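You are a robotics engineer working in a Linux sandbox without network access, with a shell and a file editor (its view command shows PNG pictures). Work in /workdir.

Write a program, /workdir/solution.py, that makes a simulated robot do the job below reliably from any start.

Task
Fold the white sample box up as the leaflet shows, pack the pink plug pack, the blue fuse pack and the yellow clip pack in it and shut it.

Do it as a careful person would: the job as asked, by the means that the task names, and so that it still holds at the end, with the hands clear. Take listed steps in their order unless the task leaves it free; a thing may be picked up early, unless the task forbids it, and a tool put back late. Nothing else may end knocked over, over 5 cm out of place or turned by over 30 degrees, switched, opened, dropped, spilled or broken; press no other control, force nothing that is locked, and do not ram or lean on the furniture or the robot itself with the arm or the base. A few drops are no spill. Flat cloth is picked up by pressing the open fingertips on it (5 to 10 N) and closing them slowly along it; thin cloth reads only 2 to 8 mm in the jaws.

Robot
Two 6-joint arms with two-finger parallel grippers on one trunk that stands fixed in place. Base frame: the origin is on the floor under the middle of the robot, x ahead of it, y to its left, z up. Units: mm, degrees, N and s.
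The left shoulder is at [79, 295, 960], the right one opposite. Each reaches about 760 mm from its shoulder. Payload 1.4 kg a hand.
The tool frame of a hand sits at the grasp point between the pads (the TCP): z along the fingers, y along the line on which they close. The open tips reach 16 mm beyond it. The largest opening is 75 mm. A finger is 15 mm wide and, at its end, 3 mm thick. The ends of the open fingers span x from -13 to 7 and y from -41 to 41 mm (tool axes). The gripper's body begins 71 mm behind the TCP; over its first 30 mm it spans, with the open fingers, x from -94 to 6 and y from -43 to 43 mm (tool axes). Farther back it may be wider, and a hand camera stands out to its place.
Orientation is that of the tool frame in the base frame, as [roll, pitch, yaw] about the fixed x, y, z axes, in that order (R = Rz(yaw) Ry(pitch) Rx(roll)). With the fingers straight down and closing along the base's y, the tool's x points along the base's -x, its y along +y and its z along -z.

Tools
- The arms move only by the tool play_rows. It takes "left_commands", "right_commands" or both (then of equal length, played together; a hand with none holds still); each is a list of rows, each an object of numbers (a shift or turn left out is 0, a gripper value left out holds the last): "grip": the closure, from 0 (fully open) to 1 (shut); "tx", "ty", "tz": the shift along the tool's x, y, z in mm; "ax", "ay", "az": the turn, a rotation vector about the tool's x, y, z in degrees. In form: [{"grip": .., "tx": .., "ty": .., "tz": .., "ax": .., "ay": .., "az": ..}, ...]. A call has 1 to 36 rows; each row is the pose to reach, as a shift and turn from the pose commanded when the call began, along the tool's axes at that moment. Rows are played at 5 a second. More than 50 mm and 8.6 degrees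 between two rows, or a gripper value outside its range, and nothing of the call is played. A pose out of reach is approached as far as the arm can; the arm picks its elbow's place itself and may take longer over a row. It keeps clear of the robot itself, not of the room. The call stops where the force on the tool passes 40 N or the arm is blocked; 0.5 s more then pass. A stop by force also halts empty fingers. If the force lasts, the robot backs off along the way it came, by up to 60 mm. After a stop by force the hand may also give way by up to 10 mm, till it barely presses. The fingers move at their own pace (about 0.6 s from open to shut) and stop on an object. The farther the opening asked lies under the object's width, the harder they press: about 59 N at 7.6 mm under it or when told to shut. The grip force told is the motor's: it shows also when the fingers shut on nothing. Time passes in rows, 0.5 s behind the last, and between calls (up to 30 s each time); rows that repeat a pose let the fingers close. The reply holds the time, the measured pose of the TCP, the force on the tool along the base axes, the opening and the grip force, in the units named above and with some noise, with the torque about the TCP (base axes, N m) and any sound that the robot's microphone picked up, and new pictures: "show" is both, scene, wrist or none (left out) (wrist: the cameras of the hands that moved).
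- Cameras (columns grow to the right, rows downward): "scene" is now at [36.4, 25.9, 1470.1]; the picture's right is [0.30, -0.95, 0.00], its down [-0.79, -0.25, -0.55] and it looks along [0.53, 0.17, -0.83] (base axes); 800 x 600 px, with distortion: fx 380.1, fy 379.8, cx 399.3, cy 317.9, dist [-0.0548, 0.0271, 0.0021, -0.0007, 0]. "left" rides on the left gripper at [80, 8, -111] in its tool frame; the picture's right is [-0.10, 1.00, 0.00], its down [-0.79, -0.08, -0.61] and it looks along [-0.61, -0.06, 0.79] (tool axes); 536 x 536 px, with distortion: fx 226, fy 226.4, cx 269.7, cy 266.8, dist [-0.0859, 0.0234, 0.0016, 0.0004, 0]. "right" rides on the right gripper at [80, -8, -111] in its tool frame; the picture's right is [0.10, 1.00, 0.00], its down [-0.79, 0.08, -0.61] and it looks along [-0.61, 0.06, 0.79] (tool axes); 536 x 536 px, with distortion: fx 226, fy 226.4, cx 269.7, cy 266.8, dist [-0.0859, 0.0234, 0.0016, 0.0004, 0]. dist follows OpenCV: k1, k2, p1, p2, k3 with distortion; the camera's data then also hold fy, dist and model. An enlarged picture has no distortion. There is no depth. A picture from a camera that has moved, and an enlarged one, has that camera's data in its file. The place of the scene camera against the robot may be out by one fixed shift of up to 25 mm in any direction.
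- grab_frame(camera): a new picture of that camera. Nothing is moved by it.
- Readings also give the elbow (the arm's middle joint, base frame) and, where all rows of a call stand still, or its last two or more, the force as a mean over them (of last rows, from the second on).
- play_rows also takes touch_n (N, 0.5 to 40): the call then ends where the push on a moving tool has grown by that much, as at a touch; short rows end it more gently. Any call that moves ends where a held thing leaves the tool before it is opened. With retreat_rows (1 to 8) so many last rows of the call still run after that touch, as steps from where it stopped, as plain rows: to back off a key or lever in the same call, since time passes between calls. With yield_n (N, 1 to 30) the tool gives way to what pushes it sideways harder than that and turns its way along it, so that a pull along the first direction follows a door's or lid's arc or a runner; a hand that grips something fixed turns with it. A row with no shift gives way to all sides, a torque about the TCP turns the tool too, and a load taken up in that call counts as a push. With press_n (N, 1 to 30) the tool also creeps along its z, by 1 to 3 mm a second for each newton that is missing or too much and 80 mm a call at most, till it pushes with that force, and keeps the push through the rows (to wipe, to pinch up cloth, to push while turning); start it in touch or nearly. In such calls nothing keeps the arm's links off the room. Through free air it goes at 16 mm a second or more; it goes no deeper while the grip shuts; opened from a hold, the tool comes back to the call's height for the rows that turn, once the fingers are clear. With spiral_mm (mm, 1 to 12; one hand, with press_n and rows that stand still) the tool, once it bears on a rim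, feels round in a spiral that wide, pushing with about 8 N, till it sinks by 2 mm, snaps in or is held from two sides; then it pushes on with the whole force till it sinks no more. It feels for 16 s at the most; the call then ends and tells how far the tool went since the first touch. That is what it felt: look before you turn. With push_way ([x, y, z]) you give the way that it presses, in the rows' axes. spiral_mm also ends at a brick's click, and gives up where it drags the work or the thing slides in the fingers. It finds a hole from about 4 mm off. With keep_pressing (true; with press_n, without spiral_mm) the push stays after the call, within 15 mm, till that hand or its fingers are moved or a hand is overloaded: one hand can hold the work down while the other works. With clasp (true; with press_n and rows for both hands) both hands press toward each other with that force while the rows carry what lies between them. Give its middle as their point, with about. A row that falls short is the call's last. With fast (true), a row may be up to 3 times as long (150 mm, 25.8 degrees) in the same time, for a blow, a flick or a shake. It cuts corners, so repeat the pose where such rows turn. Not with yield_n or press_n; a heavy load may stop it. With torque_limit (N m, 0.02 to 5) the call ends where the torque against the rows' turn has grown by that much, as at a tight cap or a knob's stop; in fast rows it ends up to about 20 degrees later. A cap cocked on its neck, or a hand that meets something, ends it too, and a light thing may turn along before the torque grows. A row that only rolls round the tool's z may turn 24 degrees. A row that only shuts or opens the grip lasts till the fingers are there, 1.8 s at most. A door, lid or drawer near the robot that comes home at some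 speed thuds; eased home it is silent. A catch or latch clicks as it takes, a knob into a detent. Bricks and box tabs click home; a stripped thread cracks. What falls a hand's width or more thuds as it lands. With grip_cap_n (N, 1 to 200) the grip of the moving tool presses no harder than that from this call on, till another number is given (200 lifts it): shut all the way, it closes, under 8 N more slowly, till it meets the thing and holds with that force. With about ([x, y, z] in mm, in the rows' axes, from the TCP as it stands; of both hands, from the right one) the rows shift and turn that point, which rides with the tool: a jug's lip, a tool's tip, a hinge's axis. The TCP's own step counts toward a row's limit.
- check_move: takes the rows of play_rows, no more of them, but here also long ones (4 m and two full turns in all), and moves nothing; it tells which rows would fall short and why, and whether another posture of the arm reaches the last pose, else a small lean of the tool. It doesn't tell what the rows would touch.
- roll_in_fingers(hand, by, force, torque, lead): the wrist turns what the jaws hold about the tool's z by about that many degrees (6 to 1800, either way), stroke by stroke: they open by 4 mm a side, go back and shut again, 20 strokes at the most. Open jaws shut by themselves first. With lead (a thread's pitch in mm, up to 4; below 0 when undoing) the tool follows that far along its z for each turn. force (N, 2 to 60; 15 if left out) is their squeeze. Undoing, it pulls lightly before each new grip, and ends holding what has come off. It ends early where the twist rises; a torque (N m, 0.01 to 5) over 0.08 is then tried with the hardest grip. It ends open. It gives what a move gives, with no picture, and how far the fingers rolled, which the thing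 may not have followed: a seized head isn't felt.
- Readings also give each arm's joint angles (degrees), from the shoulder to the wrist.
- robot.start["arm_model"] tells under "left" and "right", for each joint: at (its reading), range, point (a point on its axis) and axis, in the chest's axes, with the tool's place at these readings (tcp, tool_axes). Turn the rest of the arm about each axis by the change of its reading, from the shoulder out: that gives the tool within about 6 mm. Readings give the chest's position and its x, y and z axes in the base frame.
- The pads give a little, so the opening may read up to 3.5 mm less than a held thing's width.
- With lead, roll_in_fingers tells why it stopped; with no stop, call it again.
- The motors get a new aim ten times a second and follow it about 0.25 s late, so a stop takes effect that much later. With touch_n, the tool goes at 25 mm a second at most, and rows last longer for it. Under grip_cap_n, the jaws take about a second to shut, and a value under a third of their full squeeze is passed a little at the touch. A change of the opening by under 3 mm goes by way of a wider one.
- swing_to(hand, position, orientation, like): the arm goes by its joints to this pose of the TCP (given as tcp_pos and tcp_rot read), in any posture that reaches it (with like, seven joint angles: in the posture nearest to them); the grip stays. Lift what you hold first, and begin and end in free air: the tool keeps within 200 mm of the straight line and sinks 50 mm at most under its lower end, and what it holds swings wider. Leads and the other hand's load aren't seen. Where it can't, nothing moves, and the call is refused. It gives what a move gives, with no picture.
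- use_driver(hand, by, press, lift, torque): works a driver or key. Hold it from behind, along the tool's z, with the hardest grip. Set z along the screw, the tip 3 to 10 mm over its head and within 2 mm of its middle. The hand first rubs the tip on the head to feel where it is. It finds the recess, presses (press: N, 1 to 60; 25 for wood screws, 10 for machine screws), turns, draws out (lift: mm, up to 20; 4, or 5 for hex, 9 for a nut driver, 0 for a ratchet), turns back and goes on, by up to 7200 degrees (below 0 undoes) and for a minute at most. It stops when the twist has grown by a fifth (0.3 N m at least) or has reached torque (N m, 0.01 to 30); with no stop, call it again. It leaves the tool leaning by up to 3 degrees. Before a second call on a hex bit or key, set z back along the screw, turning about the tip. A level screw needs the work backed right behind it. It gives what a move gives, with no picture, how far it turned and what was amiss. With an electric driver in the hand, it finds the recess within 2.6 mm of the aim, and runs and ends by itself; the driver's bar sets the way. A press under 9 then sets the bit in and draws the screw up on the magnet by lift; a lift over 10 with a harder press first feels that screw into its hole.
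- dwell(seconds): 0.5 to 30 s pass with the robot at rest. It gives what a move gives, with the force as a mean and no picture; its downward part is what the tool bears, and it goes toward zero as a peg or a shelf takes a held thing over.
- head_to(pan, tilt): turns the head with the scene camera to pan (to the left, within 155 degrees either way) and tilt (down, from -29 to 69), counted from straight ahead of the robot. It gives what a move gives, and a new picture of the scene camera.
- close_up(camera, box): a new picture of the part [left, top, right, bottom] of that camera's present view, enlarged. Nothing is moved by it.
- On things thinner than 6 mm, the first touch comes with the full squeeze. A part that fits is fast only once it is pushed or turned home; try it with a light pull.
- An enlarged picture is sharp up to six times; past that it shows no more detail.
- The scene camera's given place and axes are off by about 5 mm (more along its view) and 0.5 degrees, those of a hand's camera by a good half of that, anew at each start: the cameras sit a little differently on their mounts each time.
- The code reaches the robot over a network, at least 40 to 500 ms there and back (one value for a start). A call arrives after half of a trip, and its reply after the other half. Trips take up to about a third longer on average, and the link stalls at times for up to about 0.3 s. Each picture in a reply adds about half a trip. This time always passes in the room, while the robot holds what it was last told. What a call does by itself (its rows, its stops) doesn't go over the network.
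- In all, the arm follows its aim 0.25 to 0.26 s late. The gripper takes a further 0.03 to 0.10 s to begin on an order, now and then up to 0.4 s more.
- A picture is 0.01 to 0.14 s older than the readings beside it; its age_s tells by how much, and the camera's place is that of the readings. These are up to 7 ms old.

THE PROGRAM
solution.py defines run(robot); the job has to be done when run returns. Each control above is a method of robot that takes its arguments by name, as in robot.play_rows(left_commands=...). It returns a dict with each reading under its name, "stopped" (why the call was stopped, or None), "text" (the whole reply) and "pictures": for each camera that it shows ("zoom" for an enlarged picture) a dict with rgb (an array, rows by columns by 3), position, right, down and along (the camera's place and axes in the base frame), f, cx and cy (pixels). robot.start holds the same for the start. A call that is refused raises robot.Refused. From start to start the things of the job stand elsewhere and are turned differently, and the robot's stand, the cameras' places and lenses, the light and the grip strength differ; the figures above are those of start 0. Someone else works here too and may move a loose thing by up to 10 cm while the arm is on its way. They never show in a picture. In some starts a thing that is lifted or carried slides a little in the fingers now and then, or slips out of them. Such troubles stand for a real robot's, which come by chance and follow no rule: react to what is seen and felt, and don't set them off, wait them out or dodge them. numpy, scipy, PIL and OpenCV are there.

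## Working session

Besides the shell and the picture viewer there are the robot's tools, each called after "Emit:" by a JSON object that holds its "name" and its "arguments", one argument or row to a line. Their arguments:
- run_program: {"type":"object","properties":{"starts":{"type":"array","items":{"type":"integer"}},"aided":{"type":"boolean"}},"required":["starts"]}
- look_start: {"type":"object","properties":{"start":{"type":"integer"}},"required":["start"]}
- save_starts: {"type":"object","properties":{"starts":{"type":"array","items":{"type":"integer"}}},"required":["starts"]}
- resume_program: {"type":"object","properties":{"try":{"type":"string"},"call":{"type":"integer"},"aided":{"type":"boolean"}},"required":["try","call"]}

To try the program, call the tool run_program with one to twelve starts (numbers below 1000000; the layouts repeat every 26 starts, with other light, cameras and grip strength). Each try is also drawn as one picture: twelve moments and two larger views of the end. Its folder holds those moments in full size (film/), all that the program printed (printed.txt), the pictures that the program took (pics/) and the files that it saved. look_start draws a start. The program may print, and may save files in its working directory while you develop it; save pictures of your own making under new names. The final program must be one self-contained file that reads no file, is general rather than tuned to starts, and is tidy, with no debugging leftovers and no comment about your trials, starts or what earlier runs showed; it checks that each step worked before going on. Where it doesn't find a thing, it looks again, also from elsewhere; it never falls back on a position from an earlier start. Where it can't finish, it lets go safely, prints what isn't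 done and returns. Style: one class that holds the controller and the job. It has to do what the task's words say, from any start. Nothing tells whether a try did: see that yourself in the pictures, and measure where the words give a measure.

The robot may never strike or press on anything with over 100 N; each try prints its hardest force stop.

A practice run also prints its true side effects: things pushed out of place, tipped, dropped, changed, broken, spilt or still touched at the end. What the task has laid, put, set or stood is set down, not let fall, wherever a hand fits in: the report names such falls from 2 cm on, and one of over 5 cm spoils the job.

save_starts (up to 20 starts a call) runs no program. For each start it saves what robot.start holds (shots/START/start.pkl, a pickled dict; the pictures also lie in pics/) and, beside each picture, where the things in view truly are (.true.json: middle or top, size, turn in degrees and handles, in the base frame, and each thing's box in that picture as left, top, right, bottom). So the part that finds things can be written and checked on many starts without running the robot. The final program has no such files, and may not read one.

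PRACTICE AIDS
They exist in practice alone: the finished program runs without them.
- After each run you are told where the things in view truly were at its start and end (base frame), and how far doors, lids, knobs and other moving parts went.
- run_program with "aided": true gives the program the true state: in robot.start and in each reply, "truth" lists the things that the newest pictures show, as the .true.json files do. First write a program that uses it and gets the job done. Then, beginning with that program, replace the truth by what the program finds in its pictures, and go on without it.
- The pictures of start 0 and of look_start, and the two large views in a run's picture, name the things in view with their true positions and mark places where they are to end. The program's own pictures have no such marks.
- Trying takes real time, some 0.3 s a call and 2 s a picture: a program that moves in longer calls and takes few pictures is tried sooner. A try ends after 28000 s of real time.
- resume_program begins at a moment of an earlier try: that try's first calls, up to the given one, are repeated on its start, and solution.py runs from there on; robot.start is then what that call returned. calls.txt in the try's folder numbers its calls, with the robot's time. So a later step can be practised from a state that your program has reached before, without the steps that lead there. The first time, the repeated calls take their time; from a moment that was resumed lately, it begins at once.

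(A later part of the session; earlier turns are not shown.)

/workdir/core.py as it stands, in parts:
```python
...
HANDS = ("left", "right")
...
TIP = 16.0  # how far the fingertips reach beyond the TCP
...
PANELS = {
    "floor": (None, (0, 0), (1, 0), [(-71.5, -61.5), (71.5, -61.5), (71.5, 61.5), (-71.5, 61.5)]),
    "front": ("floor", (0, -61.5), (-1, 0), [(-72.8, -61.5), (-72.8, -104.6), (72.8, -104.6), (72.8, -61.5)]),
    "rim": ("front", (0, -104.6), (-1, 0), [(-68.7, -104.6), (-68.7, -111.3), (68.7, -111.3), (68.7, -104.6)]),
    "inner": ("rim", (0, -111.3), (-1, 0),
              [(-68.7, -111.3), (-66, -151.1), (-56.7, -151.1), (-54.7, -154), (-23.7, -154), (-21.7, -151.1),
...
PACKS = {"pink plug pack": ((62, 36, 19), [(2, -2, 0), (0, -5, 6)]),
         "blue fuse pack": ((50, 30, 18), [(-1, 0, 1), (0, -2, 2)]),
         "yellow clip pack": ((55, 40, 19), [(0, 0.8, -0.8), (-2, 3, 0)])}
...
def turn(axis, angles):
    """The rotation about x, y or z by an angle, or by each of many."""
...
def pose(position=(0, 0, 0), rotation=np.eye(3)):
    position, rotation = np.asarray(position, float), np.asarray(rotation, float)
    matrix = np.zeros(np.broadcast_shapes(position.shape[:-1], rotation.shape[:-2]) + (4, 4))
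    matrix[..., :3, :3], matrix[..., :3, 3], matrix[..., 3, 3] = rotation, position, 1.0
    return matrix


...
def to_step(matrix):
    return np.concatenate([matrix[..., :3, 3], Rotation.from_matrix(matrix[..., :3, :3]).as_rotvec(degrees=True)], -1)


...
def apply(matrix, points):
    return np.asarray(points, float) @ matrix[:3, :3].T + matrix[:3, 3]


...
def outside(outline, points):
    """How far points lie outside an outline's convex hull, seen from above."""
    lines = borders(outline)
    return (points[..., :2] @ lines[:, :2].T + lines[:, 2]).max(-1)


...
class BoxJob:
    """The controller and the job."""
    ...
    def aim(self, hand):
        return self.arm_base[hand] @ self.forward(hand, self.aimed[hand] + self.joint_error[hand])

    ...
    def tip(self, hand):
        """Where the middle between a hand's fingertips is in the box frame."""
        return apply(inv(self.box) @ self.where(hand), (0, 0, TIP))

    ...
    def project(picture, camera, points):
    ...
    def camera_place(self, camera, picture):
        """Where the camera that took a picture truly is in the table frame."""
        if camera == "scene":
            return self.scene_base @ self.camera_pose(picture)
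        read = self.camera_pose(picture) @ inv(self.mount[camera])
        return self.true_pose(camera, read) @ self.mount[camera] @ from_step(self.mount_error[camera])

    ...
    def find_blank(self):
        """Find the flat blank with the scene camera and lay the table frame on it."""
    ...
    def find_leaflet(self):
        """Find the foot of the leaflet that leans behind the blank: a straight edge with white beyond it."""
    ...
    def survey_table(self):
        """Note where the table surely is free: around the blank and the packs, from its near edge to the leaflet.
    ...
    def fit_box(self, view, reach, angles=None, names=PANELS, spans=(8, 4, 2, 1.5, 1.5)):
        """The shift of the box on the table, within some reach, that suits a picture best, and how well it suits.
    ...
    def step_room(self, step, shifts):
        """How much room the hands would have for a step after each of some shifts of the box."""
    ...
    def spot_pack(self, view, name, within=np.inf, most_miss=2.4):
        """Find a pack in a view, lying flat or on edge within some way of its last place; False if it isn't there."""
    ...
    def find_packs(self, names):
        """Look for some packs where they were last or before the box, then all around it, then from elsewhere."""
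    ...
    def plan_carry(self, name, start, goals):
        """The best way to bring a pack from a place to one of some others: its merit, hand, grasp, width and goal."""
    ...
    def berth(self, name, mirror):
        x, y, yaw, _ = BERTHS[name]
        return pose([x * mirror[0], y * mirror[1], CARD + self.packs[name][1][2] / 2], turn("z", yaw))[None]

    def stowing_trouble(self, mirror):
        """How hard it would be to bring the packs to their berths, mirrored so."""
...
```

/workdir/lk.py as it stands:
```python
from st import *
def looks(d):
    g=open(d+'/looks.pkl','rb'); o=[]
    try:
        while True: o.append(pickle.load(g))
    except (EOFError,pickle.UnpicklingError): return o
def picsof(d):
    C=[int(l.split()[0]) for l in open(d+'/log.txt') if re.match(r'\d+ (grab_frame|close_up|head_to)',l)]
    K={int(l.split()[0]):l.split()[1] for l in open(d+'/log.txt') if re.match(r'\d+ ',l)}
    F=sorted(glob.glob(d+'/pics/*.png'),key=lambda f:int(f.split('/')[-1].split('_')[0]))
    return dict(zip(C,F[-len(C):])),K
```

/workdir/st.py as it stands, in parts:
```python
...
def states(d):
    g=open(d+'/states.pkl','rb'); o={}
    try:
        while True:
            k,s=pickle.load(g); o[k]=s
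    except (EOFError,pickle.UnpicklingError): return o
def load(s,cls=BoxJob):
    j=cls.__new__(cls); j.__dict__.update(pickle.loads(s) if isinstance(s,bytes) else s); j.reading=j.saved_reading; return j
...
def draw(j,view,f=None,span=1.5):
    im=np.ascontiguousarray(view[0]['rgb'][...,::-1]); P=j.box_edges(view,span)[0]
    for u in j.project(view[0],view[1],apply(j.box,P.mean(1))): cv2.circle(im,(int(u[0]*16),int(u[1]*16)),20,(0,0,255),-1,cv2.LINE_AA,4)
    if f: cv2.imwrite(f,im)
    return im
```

```bash
cd /workdir; cat dry2.py; cat st.py | head -60; cat src/90_dev.py; ls runs/080_start24/pics | head -30
```

```text
# planning dry run from the calibrated state of each layout
import os,sys,pickle,base64,numpy as np,time,glob,io,contextlib,traceback
sys.path.insert(0,'/workdir')
src=open('/workdir/dry.py').read().split('S.DRY=True')[0]; exec(src)
S.DRY=True; S.LIMIT=9999
def first_state(s):
    d=[d for d in sorted(glob.glob(f'/workdir/runs/07[23]_start{s}'))][-1]; g=open(d+'/looks.pkl','rb'); o=None
    while True:
        l=pickle.load(g)
        if l['panels']: break
        o=l
    f=sorted(glob.glob(d+'/pics/*_scene.png'),key=lambda f:int(f.split('/')[-1].split('_')[0]))
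    f=[p for p in f if int(p.split('/')[-1].split('_')[0])>0][0]
    return o['state'],cv2.imread(f)[...,::-1]
class Plan(Dev):
    out=[]
    def read_angles(s,views,n,*o):
        a=s.angle
        if s.did!=n: return
        s.did=None
        if 'side' in n: a[n]=33 if a[n]<20 else 66 if a[n]<50 else 78
        elif ' ear' in n: a[n]=88; a[o[0]]=66
        elif 'wing' in n: a[n]=40 if a[n]<20 else 90
        elif n=='flap': a[n]=58
        elif n=='rim' and a[n]<5: a[n]=12
    did=None
    def pinch(s,p,*a): super().pinch(p,*a); s.did=p
    def sweep_ear(s,p): super().sweep_ear(p); s.did=p
    def roll_front(s): super().roll_front(); s.clicks=2
    def right_side(s,p):
        s.press_ears([p.replace('side','back ear')],8); s.angle[p]=80; s.clear_hands()
    def slide_box(s,shift):
        super().slide_box(shift); s.out.append('SLIDE%s'%to_step(shift)[[0,1,5]].round().astype(int).tolist())
    def make_room(s,*st):
        r=s.step_room(st[0],pose()[None])[0]; s.out.append('%s%.0f'%(short(st[0]),r)); super().make_room(*st)
        if r<=0: s.out.append('>%.0f'%s.step_room(st[0],pose()[None])[0])
    def plan_pinch(s,*a):
        top,way=super().plan_pinch(*a)
        if top<26: s.out.append('(%s top%d %s)'%(short(a[0]),top,way and way[0][0]+str(way[3])))
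        return top,way
    def plan_stow(s,name,mirror):
        p=super().plan_stow(name,mirror); s.out.append('%s%.0f%s'%(name[0],s.plan_carry(name,inv(s.box)@s.packs[name][0],p[-1][None])[0],p[0][0])); return p
    def straddle_way(s,*a):
        w=super().straddle_way(*a); s.out.append('tilt%d'%w[3]); return w
def one(k):
    global STATE
    st,im=first_state(k); STATE=base64.b64encode(st).decode(); os.makedirs(f'/tmp/dry/{k}',exist_ok=True); os.chdir(f'/tmp/dry/{k}'); os.system('rm -f *')
    j=Plan(Mock(),STATE); j.out=[]; j.lens['scene']['rgb']=im; j.survey_table(); t=time.time(); o=io.StringIO()
    for h in HANDS: j.sag[h]*=0
    with contextlib.redirect_stdout(o):
        j.get_ready=lambda:None
        try: j.run()
        except Exception: print(traceback.format_exc()[-500:])
    P=j.table@j.box; out=[a for a,b in zip(j.out,[0]+j.out) if a!=b]
    return '%d: '%k+' '.join(out)+' || end %s edge%+.0f %.0fs sim%.0f '%(to_step(P)[[0,1,5]].round(),P[0,3]-apply(j.table,j.ground)[:,0].min(),time.time()-t,j.robot.r.t)+' / '.join(dict.fromkeys(o.getvalue().replace('The box is folded, packed and shut.','').split('\n')))[:300]
if __name__=='__main__':
    from multiprocessing import Pool
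    with Pool(2) as p:
        for r in p.imap(one,[int(a) for a in sys.argv[1:]] or range(13)): print(r,flush=True)
import glob
open('/workdir/core.py','w').write(''.join(open(p).read() for p in sorted(glob.glob('/workdir/src/[0-8]*.py'))))
from core import *
import pickle,re,json,time,sys
np.set_printoptions(precision=1,suppress=True,linewidth=200)
def short(n): return ''.join(w[0] for w in n.split()).upper() if ' ' in n else n
def states(d):
    g=open(d+'/states.pkl','rb'); o={}
    try:
        while True:
            k,s=pickle.load(g); o[k]=s
    except (EOFError,pickle.UnpicklingError): return o
def load(s,cls=BoxJob):
    j=cls.__new__(cls); j.__dict__.update(pickle.loads(s) if isinstance(s,bytes) else s); j.reading=j.saved_reading; return j
def at(d,n,cls=BoxJob):
    S=states(d); return load(S[max(k for k in S if k<=n)],cls)
def pic(d,n):
    C=[int(l.split()[0]) for l in open(d+'/log.txt') if re.match(r'\d+ (grab_frame|close_up|head_to)',l)]; F=sorted(glob.glob(d+'/pics/*.png'),key=lambda f:int(f.split('/')[-1].split('_')[0]))
    f=F[-len(C):][C.index(n)]; p=json.load(open(f[:-3]+'json')); p['rgb']=cv2.imread(f)[...,::-1]; return p,f.split('_')[-1][:-4]
def draw(j,view,f=None,span=1.5):
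    im=np.ascontiguousarray(view[0]['rgb'][...,::-1]); P=j.box_edges(view,span)[0]
    for u in j.project(view[0],view[1],apply(j.box,P.mean(1))): cv2.circle(im,(int(u[0]*16),int(u[1]*16)),20,(0,0,255),-1,cv2.LINE_AA,4)
    if f: cv2.imwrite(f,im)
    return im
import pickle, base64, time
np.set_printoptions(precision=1,suppress=True,linewidth=200)
TN={'':'floor','front wall':'front','wall top':'rim','inner wall':'inner','back wall':'back','lid':'lid','lid flap':'flap'}
for a,b in (('left','near'),('right','far')):
    TN.update({a+' side':b+' side',a+' front ear':b+' front ear',a+' back ear':b+' back ear',a+' lid wing':b+' wing'})
def short(n): return ''.join(w[0] for w in n.split()).upper() if ' ' in n else n
class Spy:
    def __init__(s,r,n=0): s.r=r; s.n=n; s.start=r.start; s.Refused=r.Refused; s.truth={}; s.fresh={}; s.log=open('log.txt','w'); s.calls=[]
    def __getattr__(s,k):
        f=getattr(s.r,k)
        def g(**kw):
            s.n+=1
            r=f(**kw)
            for t in r.get('truth') or []:
                n=t['name']
                if n.startswith('white sample box') and n[17:] in TN: n=TN[n[17:]]
                s.truth[n]=t
            if r.get('truth'): s.fresh={TN.get(t['name'][17:]):t for t in r['truth'] if t['name'].startswith('white sample box')}
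            odd=[l for l in r['text'].split('\n') if not l.startswith(('left_','right_','clock','chest','head')) and 'joints allow' not in l and 'stops so far' not in l and 'an f, cx' not in l]
            print(s.n,k,r.get('clock'),[ (np.array(r[h+'_wrist_force']).tolist(),r[h+'_gripper_width']) for h in HANDS if h+'_wrist_force' in r],odd,r.get('stopped') or '',file=s.log,flush=True)
            for c,p in (r.get('pictures') or {}).items(): p['call']=s.n
            return r
        return g
class Dev(BoxJob):
    verbose=False; cheat=False; t0=time.time(); c0=time.process_time()
    shown=['front','rim','inner','near front ear','far front ear','near side','far side']
    def __init__(s,robot,state=None):
        s.aided=robot.start.get('truth') is not None
        if state:
            s.__dict__.update(pickle.loads(base64.b64decode(state))); s.robot=Spy(robot,s.ncall); s.reading=s.saved_reading
            if 'scene' in s.__dict__: s.lens={**OLD_LENS,'scene':s.__dict__.pop('scene')}
            for k,v in dict(set_down=set(),clicks=0,stops=0,presses_home=0,rim_turned=False,rim_drop=0,setbacks=0,unsure=set(),holder=None,leaflet=pose([170,0,0]),packs={}).items(): s.__dict__.setdefault(k,v)
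            for c,p in s.lens.items(): p['rgb']=np.zeros((600,800,3) if c=='scene' else (536,536,3),np.uint8)
            s.aided=True
        else: super().__init__(Spy(robot))
    def state(s):
        d={k:v for k,v in s.__dict__.items() if k not in('robot','reading','verbose','cheat','shown','views') and not callable(v)}
        d['saved_reading']={k:v for k,v in s.reading.items() if k not in('pictures','truth','text','arm_model')}; d['ncall']=s.robot.n
        d['lens']={c:{k:v for k,v in p.items() if k!='rgb' and isinstance(k,str)} for c,p in s.lens.items()}
        return d
    def keep(s):
        with open('states.pkl','ab') as f: pickle.dump((s.robot.n,pickle.dumps(s.state())),f)
    def move(s,*a,**k):
        r=super().move(*a,**k); s.keep()
        if s.verbose: s.trace(a[0])
        return r
    def say(s,*a): print('#',*a,file=s.robot.log,flush=True)
    def trace(s,h):
        if DRY: return
        f={}
        if s.aided and s.verbose>1: s.robot.grab_frame(camera=h); f=s.robot.fresh
        s.say(s.robot.n,'   ',h[0],s.tip(h),'F',s.force(h).round(),'w%.0f'%s.reading[h+'_gripper_width'],' '.join(f"{short(n)}={f[n]['now']:.0f}" for n in s.shown if n in f),'tilt %s'%f['floor']['tilt'] if f.get('floor',{}).get('tilt',0)>1 else '')
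    def true_box(s):
        f=s.robot.fresh; ang={**s.angle,**{n:t['now'] for n,t in f.items() if n and 'now' in t}}
        names=[n for n in f if n and 'centre' in f[n] and 'wing' not in n and n!='inner']
        if len(names)<3: return None
        mid=lambda n:(np.min(PANELS[n][3],0)+np.max(PANELS[n][3],0))/2
        a=np.array([apply(s.panel_pose(n,ang),[*mid(n),1.5]) for n in names])[:,:2]; b=np.array([f[n]['centre'] for n in names])[:,:2]
        za=(a-a.mean(0))@[1,1j]; zb=(b-b.mean(0))@[1,1j]; yaw=np.degrees(np.angle((zb*za.conj()).sum())); R=turn('z',yaw)
        return pose([*(b.mean(0)-R[:2,:2]@a.mean(0)),750],R)
    def spot_box(s,camera,*a):
        r=super().spot_box(camera,*a); s.views.append((camera,(r[2][0].get('call'),r[2][1],inv(s.box0)@s.box@r[1],round(float(r[0]),2)))); return r
    def read_angles(s,views,*panels):
        if DRY:
            n=panels[0]
            s.clicks+=2*(s.angle['front']>80)
            if len(panels)==1 or ' ear' in n: s.angle[n]=min({'rim':10,'flap':58}.get(n,90),s.angle[n]+(45 if ' ear' not in n else 90))
        else: super().read_angles(views,*panels)
    clear=0
    def look(s,*panels):
        s.verbose=False; s.clear_hands(); s.views=[]; s.box0=s.box; before=pickle.dumps(s.state()); T={}; note=''
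        try: super().look(*panels)
        finally:
            if s.aided and not DRY and panels:
                for c in ('scene','left','right'):
                    s.robot.grab_frame(camera=c); T.update({n:t['now'] for n,t in s.robot.fresh.items() if n and 'now' in t})
                    if all(n in T for n in panels+('inner',)*('rim' in panels)): break
                if 'rim' in T and 'inner' in T: note='(%.0f+%.0f)'%(T['rim'],T['inner'])*('rim' in panels); T['rim']=(T['rim']+T['inner'])/2
                else: T.pop('rim',0)
                T.pop('inner',0)
            with open('looks.pkl','ab') as f: pickle.dump(dict(n=s.robot.n,state=before,panels=panels,views=s.views,truth=T,got=dict(s.angle)),f)
        s.say(s.robot.n,'LOOK t%.0f/%.0f/%.0f'%(s.reading['clock'],time.time()-s.t0,time.process_time()-s.c0),*[v and v[3] for _,v in s.views],'c%.2f'%s.clear*bool(panels),to_step(s.box)[[0,1,5]],' '.join(f'{short(n)}={a:.0f}'+(f'/{T[n]:.0f}' if n in T else '') for n,a in s.angle.items() if n in panels or abs(a-T.get(n,a))>6),note)
        for n in panels:
            if abs(s.angle[n]-T.get(n,s.angle[n]))>9: s.say("  MISREAD",n)
        s.keep()
    def fit_box(s,view,reach,*a,**k):
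        s.score=1
        if DRY: return pose(),1
        r=super().fit_box(view,reach,*a,**k); s.score=r[1]
        if view[0].get('on hand'): s.say(s.robot.n,'  glance %.2f'%r[1],to_step(r[0])[[0,1,5]])
        return r
    def fit_arm(s,h):
        r=super().fit_arm(h); n=len(s.sightings[h])
        if n>4: s.say(s.robot.n,'  cal',h,n,len(s.tip_rays[h]),s.joint_error[h],'res',r[:6*n].reshape(-1,6).std(0),'sag',s.sag[h])
        return r
    def calibrated(s,h): return h in s.sighted_at if DRY else super().calibrated(h)
    def find_blank(s):
        if DRY: s.table=pose([458.36,42.52,750],turn('z',-4.73)); s.arm_base={h:inv(s.table) for h in HANDS}; s.scene_base=inv(s.table)
        else: super().find_blank()
        s.say('began',int(s.t0-BUILT),'table',to_step(s.table)[[0,1,2,5]])
    def spot_pack(s,view,name,within=np.inf,most_miss=2.4):
        if DRY and name in s.packs: return True
        r=super().spot_pack(view,name,within,most_miss)
        s.say(s.robot.n,'  pack',name[:4],within if within<99 else '',r and (to_step(inv(s.box)@s.packs[name][0])[[0,1,5]],s.packs[name][1])); return r
    def slide_box(s,shift): s.say('  slide',to_step(shift)[[0,1,5]]); super().slide_box(shift)
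    def plan_pinch(s,*a):
        top,way=super().plan_pinch(*a); s.say('  pinch',a[0],top,way and (way[0],way[1][:2,3],way[2:]),'inset %.0f'%a[1]); return top,way
    def straddle_way(s,*a):
        w=super().straddle_way(*a); s.say('  way',*a,w[3]); return w
    def attempt(s,act,panels):
        if LIMIT*60<time.time()-BUILT<4*3600: raise Stuck('wall clock limit')
        def told():
            try: act()
            except (Astray,s.robot.Refused) as e: s.say(s.robot.n,'  ASTRAY',type(e).__name__,str(e)[:200]); raise
        super().attempt(told,panels)
    def follow(s,way,rows,**k):
        s.say('  follow',way[0],np.array(rows[-1][:6])); s.verbose=2
        if DRY and tuple(rows[-1])==CLAMP[-1]: s.robot.r.block=8
        try:
            r=super().follow(way,rows,**k)
            if len(rows)>1: s.say('  off',r)
            return r
        finally: s.verbose=False
    def push_over(s,way):
        try: super().push_over(way)
        except Astray:
            if not DRY: raise
    def tuck_flap(s,front,play):
        s.say('  tuck play %.1f'%play)
        try: super().tuck_flap(front,play)
        except Astray:
            if not DRY: raise
    def press_ears(s,ears,*a):
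        s.say('  press',len(ears)); s.verbose=2*(len(ears)>1)
        try: super().press_ears(ears,*a)
        finally: s.verbose=False
    def carry(s,name,hand,grasp,width,goal):
        s.say('  carry',name,hand,width,'lean %.0f'%np.degrees(np.arccos(-grasp[2,2])),to_step(goal)[[0,1,5]]); s.verbose=1
        if DRY: s.robot.r.block=width
        super().carry(name,hand,grasp,width,goal)
        if DRY: s.robot.r.block=0
    def fit_angles(s,*a):
        if not DRY: super().fit_angles(*a)
    def fold_front(s):
        try: super().fold_front()
        except Stuck as e: s.say('FRONT FAILED',e); print('FRONT FAILED'); raise
    def stow(s,*a):
        try: super().stow(*a)
        except Stuck as e: s.say('PACK FAILED',e); print('PACK FAILED')
    def bend(s,n,*a):
        try: super().bend(n,*a)
        except Stuck as e:
            if 'side' in n or 'rim' in n: raise
            s.say('BEND FAILED',e); print('BEND FAILED',n)
    def shut_box(s):
        s.shown=['back','lid','flap','near wing','far wing']; super().shut_box()
    def clearness(s,*a): return 1 if DRY else super().clearness(*a)
    def snap(s,tag,c=(0,40,0),r=170):
        p,_=s.enlarge(apply(s.box,np.array(c)+np.array([[r*.7,0,0],[-r*.7,0,0],[0,r,0],[0,-r,0]])))
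        cv2.imwrite(f'snap_{s.robot.n:03d}_{tag}.jpg',p['rgb'][...,::-1])
DRY=False
OLD_LENS={'left': {'f': 226.0, 'cx': 269.7, 'cy': 266.8, 'fy': 226.4, 'dist': np.array([-0.0859,  0.0234,  0.0016,  0.0004,  0.    ])}, 'right': {'f': 226.0, 'cx': 269.7, 'cy': 266.8, 'fy': 226.4, 'dist': np.array([-0.0859,  0.0234,  0.0016,  0.0004,  0.    ])}}
000_left.json
000_left.png
000_right.json
000_right.png
000_scene.json
000_scene.png
003_scene.json
003_scene.png
004_zoom.json
004_zoom.png
005_zoom.json
005_zoom.png
008_left.json
008_left.png
009_zoom.json
009_zoom.png
012_left.json
012_left.png
015_left.json
015_left.png
017_left.json
017_left.png
018_zoom.json
018_zoom.png
021_left.json
021_left.png
022_zoom.json
022_zoom.png
024_left.json
024_left.png
```

```bash
cd /workdir; sed -n 1,178p src/20_see.py; cat dry.py | head -50; ls shots | tr '\n' ' '
```

```text
    # ---------------------------------------------------------------- the cameras

    @staticmethod
    def camera_pose(picture):
        axes = np.array([picture["right"], picture["down"], picture["along"]], float).T
        return pose(picture["position"], Rotation.from_matrix(axes).as_matrix())

    @staticmethod
    def project(picture, camera, points):
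        local = (np.asarray(points, float) - camera[:3, 3]) @ camera[:3, :3]
        depth = np.maximum(local[..., 2], 0.35 * norm(local, axis=-1))
        x, y = local[..., 0] / depth, local[..., 1] / depth
        if picture.get("dist") is not None:
            k1, k2, p1, p2, k3 = picture["dist"]
            r2 = x * x + y * y
            k = 1 + r2 * (k1 + r2 * (k2 + r2 * k3))
            x, y = x * k + 2 * p1 * x * y + p2 * (r2 + 2 * x * x), y * k + p1 * (r2 + 2 * y * y) + 2 * p2 * x * y
        return np.stack([picture["f"] * x + picture["cx"], picture.get("fy", picture["f"]) * y + picture["cy"]], -1)

    @staticmethod
    def whiteness(picture, blur):
        return cv2.GaussianBlur(np.asarray(picture["rgb"]).min(2).astype(np.float32), (0, 0), blur)

    @staticmethod
    def sample(image, pixels):
        return map_coordinates(image, [pixels[..., 1], pixels[..., 0]], order=1, mode="nearest")

    def top_view(self, picture, camera, image, xs, ys, height):
        """The image as seen from straight above on a level plane: rows along y, columns along x."""
        x, y = np.meshgrid(xs, ys)
        pixels = self.project(picture, camera, np.stack([x, y, np.full(x.shape, height)], -1)).astype(np.float32)
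        return cv2.remap(image, pixels[..., 0], pixels[..., 1], cv2.INTER_LINEAR)

    def camera_place(self, camera, picture):
        """Where the camera that took a picture truly is in the table frame."""
        if camera == "scene":
            return self.scene_base @ self.camera_pose(picture)
        read = self.camera_pose(picture) @ inv(self.mount[camera])
        return self.true_pose(camera, read) @ self.mount[camera] @ from_step(self.mount_error[camera])

    def enlarge(self, points, camera="scene"):
        """An enlarged picture that holds these points of the table frame, and its camera in that frame."""
        whole = self.lens[camera]
        place = self.camera_place(camera, whole) if camera == "scene" else self.where(camera) @ self.mount[camera]
        pixels, size = self.project(whole, place, points), np.array(whole["rgb"].shape[1::-1])
        half = size * np.clip((np.ptp(pixels, axis=0) / size).max() * 0.55, 1 / 12, 0.5)
        middle = np.clip((pixels.min(0) + pixels.max(0)) / 2, half, size - half)
        reply = self.robot.close_up(camera=camera, box=[int(v) for v in (*(middle - half), *(middle + half))])
        picture = {**reply["pictures"]["zoom"], "on hand": camera != "scene"}
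        return picture, self.camera_place(camera, picture)

    def hand_view(self, hand):
        """A picture of a hand's camera, and that camera in the table frame."""
        picture = {**self.robot.grab_frame(camera=hand)["pictures"][hand], "on hand": True}
        return picture, self.camera_place(hand, picture)

    # ---------------------------------------------------------------- finding the flat blank

    @staticmethod
    def blank_mask(xs, ys, yaw=0.0):
        """Which cells of a grid the flat blank covers."""
        mask = np.zeros((len(ys), len(xs)), np.uint8)
        for _, _, _, outline in PANELS.values():
            corners = (np.array(outline) @ turn("z", yaw)[:2, :2].T - [xs[0], ys[0]]) / (xs[1] - xs[0])
            cv2.fillPoly(mask, [np.round(corners * 16).astype(np.int32)], 1, shift=4)
        return mask

    @staticmethod
    @cache
    def rim_points(outline, spacing):
        """Points along an outline, and their outward normals."""
        corners = np.pad(outline, ((0, 0), (0, 1)))
        points, normals = [], []
        for a, b in zip(corners, np.roll(corners, -1, 0)):
            count = int(norm(b - a) / spacing)
            points += [a + (b - a) * (k + 0.5) / count for k in range(count)]
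            normals += [np.cross(unit(b - a), [0, 0, 1])] * count
        return np.array(points), np.array(normals)

    @classmethod
    @cache
    def blank_edges(cls):
        """Points on the cut edges of the flat blank, and their outward normals."""
        grid = np.arange(-300, 300, 0.5)
        mask = cls.blank_mask(grid, grid)
        points, normals = map(np.vstack, zip(*[cls.rim_points(tuple(p[3]), 4.0) for p in PANELS.values()]))
        beyond = np.round((points + 1.5 * normals + 300) * 2).astype(int)
        cut = mask[beyond[:, 1], beyond[:, 0]] == 0
        return tuple(map(np.vstack, zip((points[cut], normals[cut]), *[cls.rim_points(tuple(s), 4.0) for s in SLOTS])))

    def search_blank(self, picture):
        """The blank's rough pose in the base frame, and how well its shape matches there."""
        camera, image = self.camera_pose(picture), self.whiteness(picture, 1.0)
        xs, ys, grid = np.arange(0, 1000, 6.0), np.arange(-700, 800, 6.0), np.arange(-282, 283, 6.0)
        heights = np.arange(600, 901, 30.0)
        views = [self.top_view(picture, camera, image, xs, ys, z) for z in heights]
        best = (0.0, None)
        for yaw in range(-60, 61, 4):
            inside = self.blank_mask(grid, grid, yaw)
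            around = cv2.dilate(inside, np.ones((7, 7), np.uint8)) - inside
            rim = inside - cv2.erode(inside, np.ones((7, 7), np.uint8))
            kernel = (inside / inside.sum() + rim / rim.sum() - 2 * around / around.sum()).astype(np.float32) / 2
            for z, view in zip(heights, views):
                _, score, _, (col, row) = cv2.minMaxLoc(cv2.filter2D(view, -1, kernel, borderType=cv2.BORDER_REPLICATE))
                if score > best[0]:
                    best = (score, pose([xs[col], ys[row], z - CARD], turn("z", yaw)))
        return best

    def fit_blank(self, picture, camera, slack):
        """The camera's pose against the flat blank, from a guess; also the share of its edges that were found."""
        points, normals = self.blank_edges()
        size = np.array(picture["rgb"].shape[1::-1])

        def outline(guess, every=1):
            at, out = points[::every].copy(), normals[::every]
            at[:, 2] = np.where(((guess[:3, 3] - at) * out).sum(1) > 0, 0.0, CARD)
            pixels = self.project(picture, guess, at)
            along = unit(self.project(picture, guess, at + np.cross([0, 0, 0.5], out)) - pixels)
            seen = ((pixels > 6) & (pixels < size - 6)).all(1) & ~self.behind_own_hand(picture, pixels)
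            return at[seen], pixels[seen], along[seen, ::-1] * [-1, 1]

        def contrast(guess):
            _, pixels, out = outline(guess, 3)
            return np.clip(self.sample(soft, pixels - 5 * out) - self.sample(soft, pixels + 5 * out), -20, 80).sum()

        soft, sharp = self.whiteness(picture, 3.0), self.whiteness(picture, 0.7)
        tries = np.linspace(-slack, slack, 13)
        camera = max((camera @ from_step([0, 0, 0, x, y, z]) for x in tries for y in tries for z in (-3, 0, 3)),
                     key=contrast)
        for reach in (14, 10, 6, 3, 3):
            at, pixels, out = outline(camera)
            offsets = np.arange(-reach, reach + 0.01, 0.25)
            line = pixels[:, None] + out[:, None] * offsets[:, None]
            fall = self.sample(sharp, line - out[:, None]) - self.sample(sharp, line + out[:, None])
            pick = (fall * np.exp(-(offsets / max(1.7 * reach, 12)) ** 2)).argmax(1)
            found = (fall.max(1) > 15) & (pick > 0) & (pick < len(offsets) - 1)
            if found.sum() < 40:
                return camera, 0.0
            edge = line[found, pick[found]]
            fit = least_squares(lambda s: ((self.project(picture, camera @ from_step(s), at[found]) - edge)
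                                           * out[found]).sum(1), np.zeros(6), loss="cauchy", f_scale=reach / 6)
            camera = camera @ from_step(fit.x)
        return camera, (abs(fit.fun) < 1.5).sum() / len(at)

    @staticmethod
    def behind_own_hand(picture, pixels):
        """Which pixels of a hand's camera its own gripper may cover."""
        x, y = abs(pixels[..., 0] - picture["cx"]) / picture["f"], (pixels[..., 1] - picture["cy"]) / picture["f"]
        return (y > -0.19) & (x < 0.52 + y) & picture.get("on hand", False)

    def find_blank(self):
        """Find the flat blank with the scene camera and lay the table frame on it."""
        for pan, tilt in ((8, 58), (35, 58), (-25, 58), (8, 42)):
            self.reading = self.robot.head_to(pan=pan, tilt=tilt)
            self.lens["scene"] = self.reading["pictures"]["scene"]
            score, guess = self.search_blank(self.lens["scene"])
            if score < 15:
                continue
            self.scene_base = inv(guess)
            picture, camera = self.enlarge([(x, y, 0) for x in (-125, 125) for y in (-165, 260)])
            camera, share = self.fit_blank(picture, camera, 1.2)
            if share > 0.6:
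                self.scene_base = camera @ inv(self.camera_pose(picture))
                seen = inv(self.scene_base)
                self.table = pose(seen[:3, 3], turn("z", np.degrees(np.arctan2(seen[1, 0], seen[0, 0]))))
                self.arm_base = {h: inv(self.table) for h in HANDS}
                return
        raise Stuck("the flat box was not found")

    def find_leaflet(self):
        """Find the foot of the leaflet that leans behind the blank: a straight edge with white beyond it."""
        picture, ways = self.lens["scene"], turn("z", np.arange(-48, 49, 1.5))
        lines = np.array([pose(rotation=way) @ pose([(self.box_points() @ way)[:, 0].max() + gap, 0, 0])
                          for way in ways for gap in range(0, 120, 3)])
        points = moved_by(lines[:, None], [[(x, y, 0) for y in range(-150, 101, 10)] for x in (-4, 4)])
        levels = self.sample(self.whiteness(picture, 1.0), self.project(picture, self.camera_place("scene", picture), points))
        self.leaflet = lines[np.clip(levels[:, 1] - levels[:, 0], -20, 60).mean(1).argmax()]

# dry run of the dev build against a mock robot: catches crashes and row limits
import os,sys,pickle,base64,numpy as np,time
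sys.path.insert(0,'/workdir')
import solution as S
from solution import *
start=pickle.load(open('/workdir/shots/7/start.pkl','rb'))
os.makedirs('/tmp/dry',exist_ok=True); os.chdir('/tmp/dry')
class Mock:
    Refused=EOFError; block=0
    def __init__(s):
        s.start=start; st=pickle.loads(base64.b64decode(STATE)) if STATE else None
        s.r=dict(st['saved_reading'] if st else start); s.t=0
        s.cmd=dict(st['command']) if st else {h:pose(start[h+'_tcp_pos'],Rotation.from_euler('xyz',start[h+'_tcp_rot'],degrees=True).as_matrix()) for h in HANDS}
    def out(s,**k):
        for h in HANDS:
            s.r[h+'_tcp_pos']=s.cmd[h][:3,3].tolist(); s.r[h+'_tcp_rot']=Rotation.from_matrix(s.cmd[h][:3,:3]).as_euler('xyz',degrees=True).tolist()
        tr=[dict(name='white sample box '+n,now=45.,centre=[458,42,751],yaw=-5) for n in TN]
        return dict(s.r,text='',stopped=None,truth=tr,clock=round(s.t,1),**k)
    def play_rows(s,**k):
        for h in HANDS:
            rows=k.get(h+'_commands')
            if not rows: continue
            assert 1<=len(rows)<=36; last=np.eye(4); s.t+=len(rows)/5+.7
            for r in rows:
                P=from_step([r[a] for a in ('tx','ty','tz','ax','ay','az')]); d=to_step(inv(last)@P); last=P
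                assert norm(d[:3])<50 and norm(d[3:])<8.6 and 0<=r['grip']<=1,(d,r)
            s.cmd[h]=s.cmd[h]@last; s.r[h+'_gripper_width']=max(s.block,75*(1-r['grip']))
        return s.out()
    def swing_to(s,hand,position,orientation,**k):
        s.cmd[hand]=pose(position,Rotation.from_euler('xyz',orientation,degrees=True).as_matrix()); return s.out()
    def dwell(s,seconds): assert .5<=seconds<=30; s.t+=seconds; return s.out()
    def grab_frame(s,camera): return s.out(pictures={camera:dict(start['pictures'][camera])})
    def head_to(s,**k): return s.grab_frame('scene')
    def close_up(s,camera,box): return s.out(pictures={'zoom':dict(start['pictures'][camera])})
S.DRY=True
t=time.time(); S.run(Mock()); print('dry ok %.0fs'%(time.time()-t))
if len(sys.argv)>1: os.system("grep '^#' log.txt | grep -E '%s' | cut -c1-170"%sys.argv[1])
0 1 10 11 12 2 3 4 5 6 7 8 9 
```

```bash
cd /workdir; cat > rp.py <<'E'
# replay of the start of a final-build run from its pictures
from st import *
def getpic(f):
    p=json.load(open(f[:-3]+'json')); p['rgb']=np.ascontiguousarray(cv2.imread(f)[...,::-1]); return p
class Feed:
    Refused=EOFError
    def __init__(s,d):
        s.start=pickle.load(open('/workdir/shots/7/start.pkl','rb'))
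        s.F=[f for f in sorted(glob.glob(d+'/pics/*.png'),key=lambda f:int(f.split('/')[-1].split('_')[0])) if '/000_' not in f]; s.k=0
    def nxt(s,c):
        s.k+=1; return dict(s.start,pictures={c:getpic(s.F[s.k-1])})
    def head_to(s,**k): return s.nxt('scene')
    def close_up(s,**k): return s.nxt('zoom')
def begin(d):
    j=BoxJob(Feed(d)); j.find_blank(); j.find_leaflet(); j.find_packs(list(PACKS)); j.survey_table(); return j
def sview(j,f):
    p=getpic(f); return p,j.camera_place('scene',p)
FOLDED={**dict.fromkeys(PANELS,0.),'front':89,'rim':85,'near side':88,'far side':88,'near front ear':88,'far front ear':88,'near back ear':88,'far back ear':88,'near wing':91,'far wing':91,'flap':55}
def overlay(j,view):
    im=draw(j,view); H=cv2.convexHull(np.float32(j.ground[:,:2]))[:,0]; H=np.c_[H,np.zeros(len(H))]
    cv2.polylines(im,[j.project(*view,H).astype(np.int32)],True,(0,255,0),2); return im
E
cat > /tmp/e.py <<'E'
from rp import *
d='runs/080_start24'; j=begin(d); print(to_step(j.table), apply(j.table,j.ground)[:,0].min()); ims=[overlay(j,sview(j,d+'/pics/003_scene.png'))]
j.angle=dict(FOLDED)
for n in (443,467):
    v=sview(j,d+f'/pics/{n}_zoom.png')
    if n==443: j.box=inv(j.table)@pose([360,150,j.table[2,3]],turn('z',0))
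    s,sc=j.fit_box(v,132); j.box=j.box@s; s,sc=j.fit_box(v,24); j.box=j.box@s
    print(n,sc,to_step(j.table@j.box),-35-outside(j.ground,apply(j.box,[(0,-30,0),(0,75,0)])), j.step_room('lid',pose()[None])); ims.append(overlay(j,v))
    v=sview(j,d+f'/pics/{n+3}_zoom.png')
    for p in PACKS: print(p,j.spot_pack(v,p),to_step(inv(j.box)@j.packs[p][0]))
    for m in product((1,-1),repeat=2):
        t=time.time(); p=j.plan_carry('pink plug pack',inv(j.box)@j.packs['pink plug pack'][0],j.berth('pink plug pack',m)); print(m,p[0],p[1],p[3],time.time()-t,j.stowing_trouble(m))
    j.robot=None; pickle.dump(j,open(f'/tmp/j{n}.pkl','wb'))
cv2.imwrite('/tmp/s.png',np.hstack([cv2.resize(i,(660,495)) for i in ims]))
E
PYTHONPATH=$PYTHONPATH:. python3 /tmp/e.py
```

```text
[512.9 234.  732.1   0.    0.    4.6] 380.9230255282537
443 0.5922008419639309 [426.  117.6 732.1   0.    0.   12.4] [16.6 -6. ] [50.1]
pink plug pack True [   2.9 -156.8    9.5    0.     0.    -4.1]
blue fuse pack True [  -5.6 -122.6    9.     0.     0.    -4.8]
yellow clip pack True [  76.4 -153.6    9.5    0.     0.   -87. ]
(1, 1) -1.5328571428571425 left 36 0.1661696434020996 3.235124504071772
(1, -1) -4.353763753876018 left 62 0.22391462326049805 3.0861952768531236
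(-1, 1) -1.5328571428571425 left 36 0.15789461135864258 2.4227132079503453
(-1, -1) -4.35376375387599 left 62 0.22588324546813965 2.703773520977709
467 0.5243487285537837 [391.3 214.2 732.1   0.    0.   10.8] [-19.  -38.6] [-15.2]
pink plug pack True [  24.7 -258.2    9.5    0.     0.    -2. ]
blue fuse pack True [  11.3 -206.4    9.     0.     0.    -2. ]
yellow clip pack True [  96.9 -252.8    9.5    0.     0.   -85.3]
(1, 1) -0.8507258244247695 left 36 0.21230554580688477 3.096380141686584
(1, -1) -4.353763753876018 left 62 0.25860595703125 3.3063120144279337
(-1, 1) -1.4375955139275178 left 36 0.21710205078125 2.4023767374517915
(-1, -1) -4.35376375387599 left 62 0.2634100914001465 2.703773520977708
```

View /tmp/s.png

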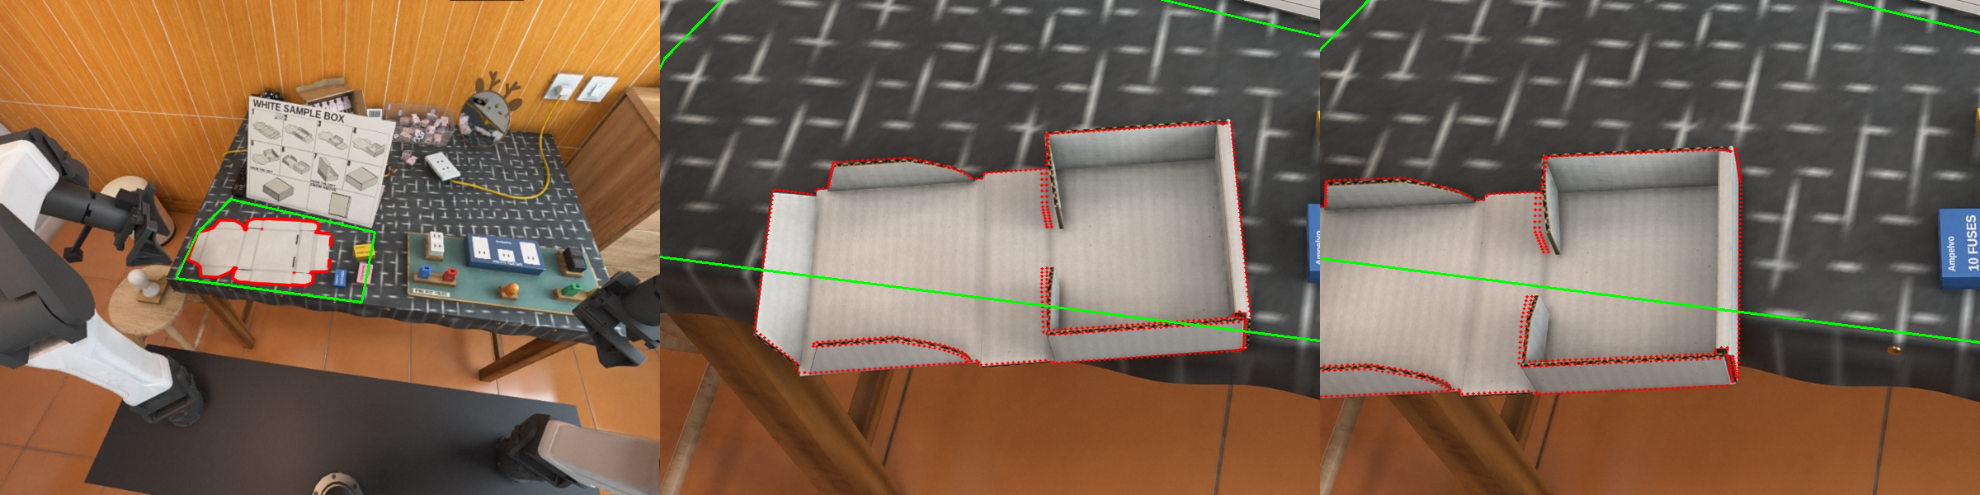

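```bash
cd /workdir; cp -r src src_ctx17; cat > /tmp/e.py <<'E'
from lk import *
for d in sorted(glob.glob('runs/079_start*')+glob.glob('runs/078_start*')):
    L=looks(d); o=[]
    for l in L:
        j=load(l['state'])
        if j.angle['near side']>45: o.append(-35-outside(j.ground,apply(j.box,[(0,-30,0),(0,75,0)])).max())
    S=states(d); r=[]; prev=None
    for k in sorted(S):
        j=load(S[k])
        if j.angle['flap']>30 and prev is not None:
            for h in HANDS:
                w=j.reading[h+'_gripper_width']
                if j.opening[h]==0 and prev.opening[h]>35 and w>25: r.append('%.1f'%(j.tip(h)[2]-apply(inv(j.box)@j.aim(h),(0,0,TIP))[2])); n=k
                elif j.opening[h]==0 and w>25 and r and k==n+1: r.append('(%.1f)'%(j.tip(h)[2]-apply(inv(j.box)@j.aim(h),(0,0,TIP))[2]))
        prev=j
    print(d,'bearing min %.0f end %.0f'%(min(o),o[-1]),*r)
E
PYTHONPATH=$PYTHONPATH:. python3 /tmp/e.py; grep -n "make_room" src/*.py
```

```text
runs/078_start104 bearing min -20 end -18 -1.3 (-0.7) 1.5 (0.4) 1.6 (1.5) -1.4 (0.6)
runs/078_start105 bearing min 33 end 36 -0.7 (-0.3) -2.9 (-1.9) 1.1 (-3.0) 1.0 (-1.7)
runs/078_start106 bearing min 62 end 64 -1.4 (-0.8) -2.4 (-1.1) 0.7 (-0.2)
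runs/078_start107 bearing min 21 end 39 -1.8 (0.3) 0.6 (-1.4) 0.4 (-0.8)
runs/078_start108 bearing min 16 end 18 -0.0 (-1.5) 0.1 (-2.0) -0.5 (-0.5)
runs/078_start110 bearing min -5 end -4 2.6 (-0.7) 2.4 (-0.3) -0.5 (-0.4) -1.0 (0.3)
runs/078_start111 bearing min 72 end 75 0.4 (-1.4) -0.0 (-0.8) -0.0 (-0.4)
runs/078_start112 bearing min 69 end 69 -2.1 (-0.8) -1.9 (0.5) 0.5 (-0.9) 0.7
runs/078_start113 bearing min -9 end 22 -2.1 (-2.3) -2.1 (1.2) 2.7 (-0.2) -0.2 (-2.0)
runs/078_start114 bearing min 45 end 49 -0.8 (-1.5) -0.2 -0.9 1.5 (-0.9)
runs/078_start115 bearing min 63 end 63 0.9 (0.2) 0.1 (1.0) -0.8 (-1.7)
runs/078_start83 bearing min 32 end 32
runs/079_start107 bearing min 15 end 46 -1.6 (-1.4) 0.2 (-2.3) 2.6 (-0.8)
runs/079_start109 bearing min 30 end 30 -2.3 (-0.3) -0.2 (-1.0) -1.0 (-0.5) 0.4 (-0.8)
runs/079_start116 bearing min 11 end 18 -2.5 (0.3) 0.1 (-1.2) -0.9 (-3.2)
runs/079_start130 bearing min -21 end -18 -2.0 (-2.5) -0.0 (-1.4) -0.2 (-2.0)
runs/079_start131 bearing min 37 end 41 -0.6 (2.8) -0.9 (-1.3) -0.6 (-1.7) 1.0 (1.2) -0.4 (-1.5)
runs/079_start132 bearing min 50 end 55 -1.2 (-0.5) -2.4 (0.2) -2.7 (0.4) 0.5 (-0.3)
runs/079_start133 bearing min 29 end 32 -2.5 (-0.5) 0.5 (-1.4) 0.7 (-1.2)
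runs/079_start134 bearing min 32 end 35 0.3 (-2.6) -0.8 (-2.0) -1.0 (0.9)
runs/079_start136 bearing min 30 end 37 0.5 (-1.7) -0.7 (-0.4) -2.0 (-1.1) -2.5 (-2.7)
runs/079_start139 bearing min -19 end 18 -0.0 (-1.9) -1.3 (-0.2) 0.1 (-1.5) 0.2 (-1.6) -2.8
runs/079_start141 bearing min 50 end 52 -1.4 (-1.8) 0.5 (-0.2) -0.3 (-0.1)
runs/079_start83 bearing min 16 end 19 -0.3 (-2.2) -0.3 (-1.7) 1.1 (-0.7)
src/35_shift.py:79:    def make_room(self, *steps):
src/40_fold.py:120:            self.make_room(panel, *later)
src/45_ears.py:57:            self.make_room(ear, *later)
src/50_front.py:81:        self.make_room("front")
src/50_front.py:117:        self.make_room("front")
src/60_packs.py:212:        self.make_room("lid")
```

```bash
cd /workdir; cat > /tmp/e.py <<'E'
from lk import *
from rp import *
ims=[]
for d in ('runs/079_start130','runs/079_start139'):
    L=looks(d); P,K=picsof(d); o=[]
    for l in L:
        j=load(l['state'])
        if j.angle['near side']>45: o.append((-35-outside(j.ground,apply(j.box,[(0,-30,0),(0,75,0)])).max(),l['n'],l))
    print(d,[(int(a),n) for a,n,_ in o])
    l=min(o,key=lambda a:a[0])[2]; l=L[L.index(l)-1] if 0 else l; j=load(l['state'])
    print(to_step(j.table@j.box),apply(j.table,j.ground)[:,0].min())
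    c,(call,cam,sh,sc)=l['views'][0]; j.box=j.box@sh
    ims.append(overlay(j,(getpic(P[call]),cam)))
cv2.imwrite('/tmp/s.png',np.hstack([cv2.resize(i,(660,495)) for i in ims]))
E
PYTHONPATH=$PYTHONPATH:. python3 /tmp/e.py; grep slide runs/079_start130/log.txt runs/079_start139/log.txt;  cat src/70_lid.py
```

```text
runs/079_start130 [(91, 80), (24, 88), (24, 99), (22, 110), (18, 121), (-3, 132), (-4, 147), (-7, 162), (-7, 176), (-6, 192), (-6, 209), (-6, 220), (-3, 229), (-11, 240), (-11, 282), (-11, 406), (-13, 415), (-13, 426), (-13, 435), (-13, 444), (-19, 455), (-20, 464), (-20, 475), (-20, 495), (-20, 512), (-19, 534), (-19, 596), (-17, 600), (-17, 736)]
[388.5 155.3 741.7   0.    0.  -13.1] 367.4223204922363
runs/079_start139 [(61, 87), (61, 98), (61, 109), (60, 122), (58, 129), (58, 144), (58, 163), (58, 176), (7, 186), (3, 195), (0, 214), (0, 218), (1, 232), (0, 243), (3, 254), (-8, 265), (-8, 276), (-10, 321), (-11, 394), (-12, 454), (-18, 538), (-19, 649), (17, 657), (15, 666), (15, 679), (15, 691), (15, 702), (14, 712), (12, 723), (10, 732), (10, 741), (11, 752), (11, 772), (11, 798), (11, 814), (10, 830), (10, 850), (18, 905), (20, 1043), (19, 1058), (18, 1073)]
[470.2 108.4 752.9   0.    0.   29.5] 417.5590400311007
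runs/079_start130/log.txt:#   slide [-36. -90.   6.]
runs/079_start139/log.txt:#   slide [-72. -30.   0.]
runs/079_start139/log.txt:#   slide [-12.   0.  -6.]
runs/079_start139/log.txt:#   slide [ 12.   0. -24.]
    # ---------------------------------------------------------------- the lid

    def lid_rise(self):
        """By how many degrees the lid stands open."""
        return 180 - self.angle["back"] - self.angle["lid"]

    def clamp_front(self, front):
        self.begin(front, CLAMP, self.approach, grip_cap_n=40)
        if not 4 < self.reading["right_gripper_width"] < 15:
            raise Astray("the box's front wall was missed")

    def raise_back(self):
        """Tip the box, get under its lid and raise the back wall by it; the wall sinks back about halfway.

        If the wall has caught under an ear, the lid has bent instead, and the wall itself is lifted.
        """
        front, back = self.straddle_way("lid", AT_FRONT), self.straddle_way("lid", AT_BACK)
        under, lift = (UNDER_BACK, LIFT_BACK) if self.angle["lid"] > 30 else (UNDER_LID, LIFT_LID)
        self.clamp_front(front)
        self.follow(front, TIP_BOX)
        self.angle["back"] += 14
        self.begin(back, under, self.travel)
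        self.follow(front, HOLD_BOX)
        self.angle["back"] = 46
        self.follow(back, lift)
        self.follow(front, CLAMP[::-1])

    def turn_lid(self, front, back):
        """Turn the back wall and the lid over the box, till the flap is a little above the front wall."""
        if self.lid_rise() > 70:
            self.clamp_front(front)
            self.follow(front, HOLD_BOX)
            self.begin(back, TURN_LID[:-2], self.travel)
            self.follow(front, STOP_FRONT)
        else:
            self.begin(front, [TAKE_FLAP[0], TOUCH_FRONT], self.approach, grip_cap_n=40)
            self.begin(back, TURN_LID[-5:-2], self.travel)
        self.angle.update(back=55, lid=35)
        if norm(self.follow(back, TURN_LID[-2:])) > 8:
            raise Astray("a wing of the lid has caught on a side")

    def tuck_flap(self, front, play):
        """Fold the flap in and lower the lid, till the flap's end is behind the front wall.

        The box first slides by some play, up to the hand that backs it.
        """
        for again in range(3):
            farther = np.clip(play, -2, 4) + 0.08 * abs(front[3]) + 2 * min(self.setbacks, 2) + 3 * again
            if self.follow(front, [(out - farther, *rest) for out, *rest in FOLD_FLAP[2 if again else 0:]])[2] < 3.5:
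                return
        raise Astray("the lid's flap has landed on the front wall")

    def close_lid(self):
        """Turn the lid over, tuck its flap behind the front wall and press it flush; the sprung flap keeps it shut."""
        front, back = self.straddle_way("lid", AT_FRONT), self.straddle_way("lid", AT_BACK)
        if self.lid_rise() < 16:
            self.begin(front, PRESS_LID[-1:] + PRESS_LID[2:], self.approach)
        else:
            self.turn_lid(front, back)
            self.follow(front, TAKE_FLAP)
            play = self.follow(back, STOP_BACK)[0] - 1
            self.holder = "left"
            self.tuck_flap(front, play)
            self.follow(front, PRESS_LID)
            self.follow(back, STOP_BACK[-3:0:-1])
            self.holder = None
        self.angle.update(back=87, lid=93, flap=87)

    def shut_box(self):
        self.repeat(self.raise_back, ["lid", "back"], lambda: self.angle["back"] > 30, 5, "the box's back wall would not rise")
        self.repeat(self.close_lid, ["lid", "back"], lambda: self.lid_rise() < 3 and self.clear > 0.15, 6,
                    "the lid would not stay shut")
```

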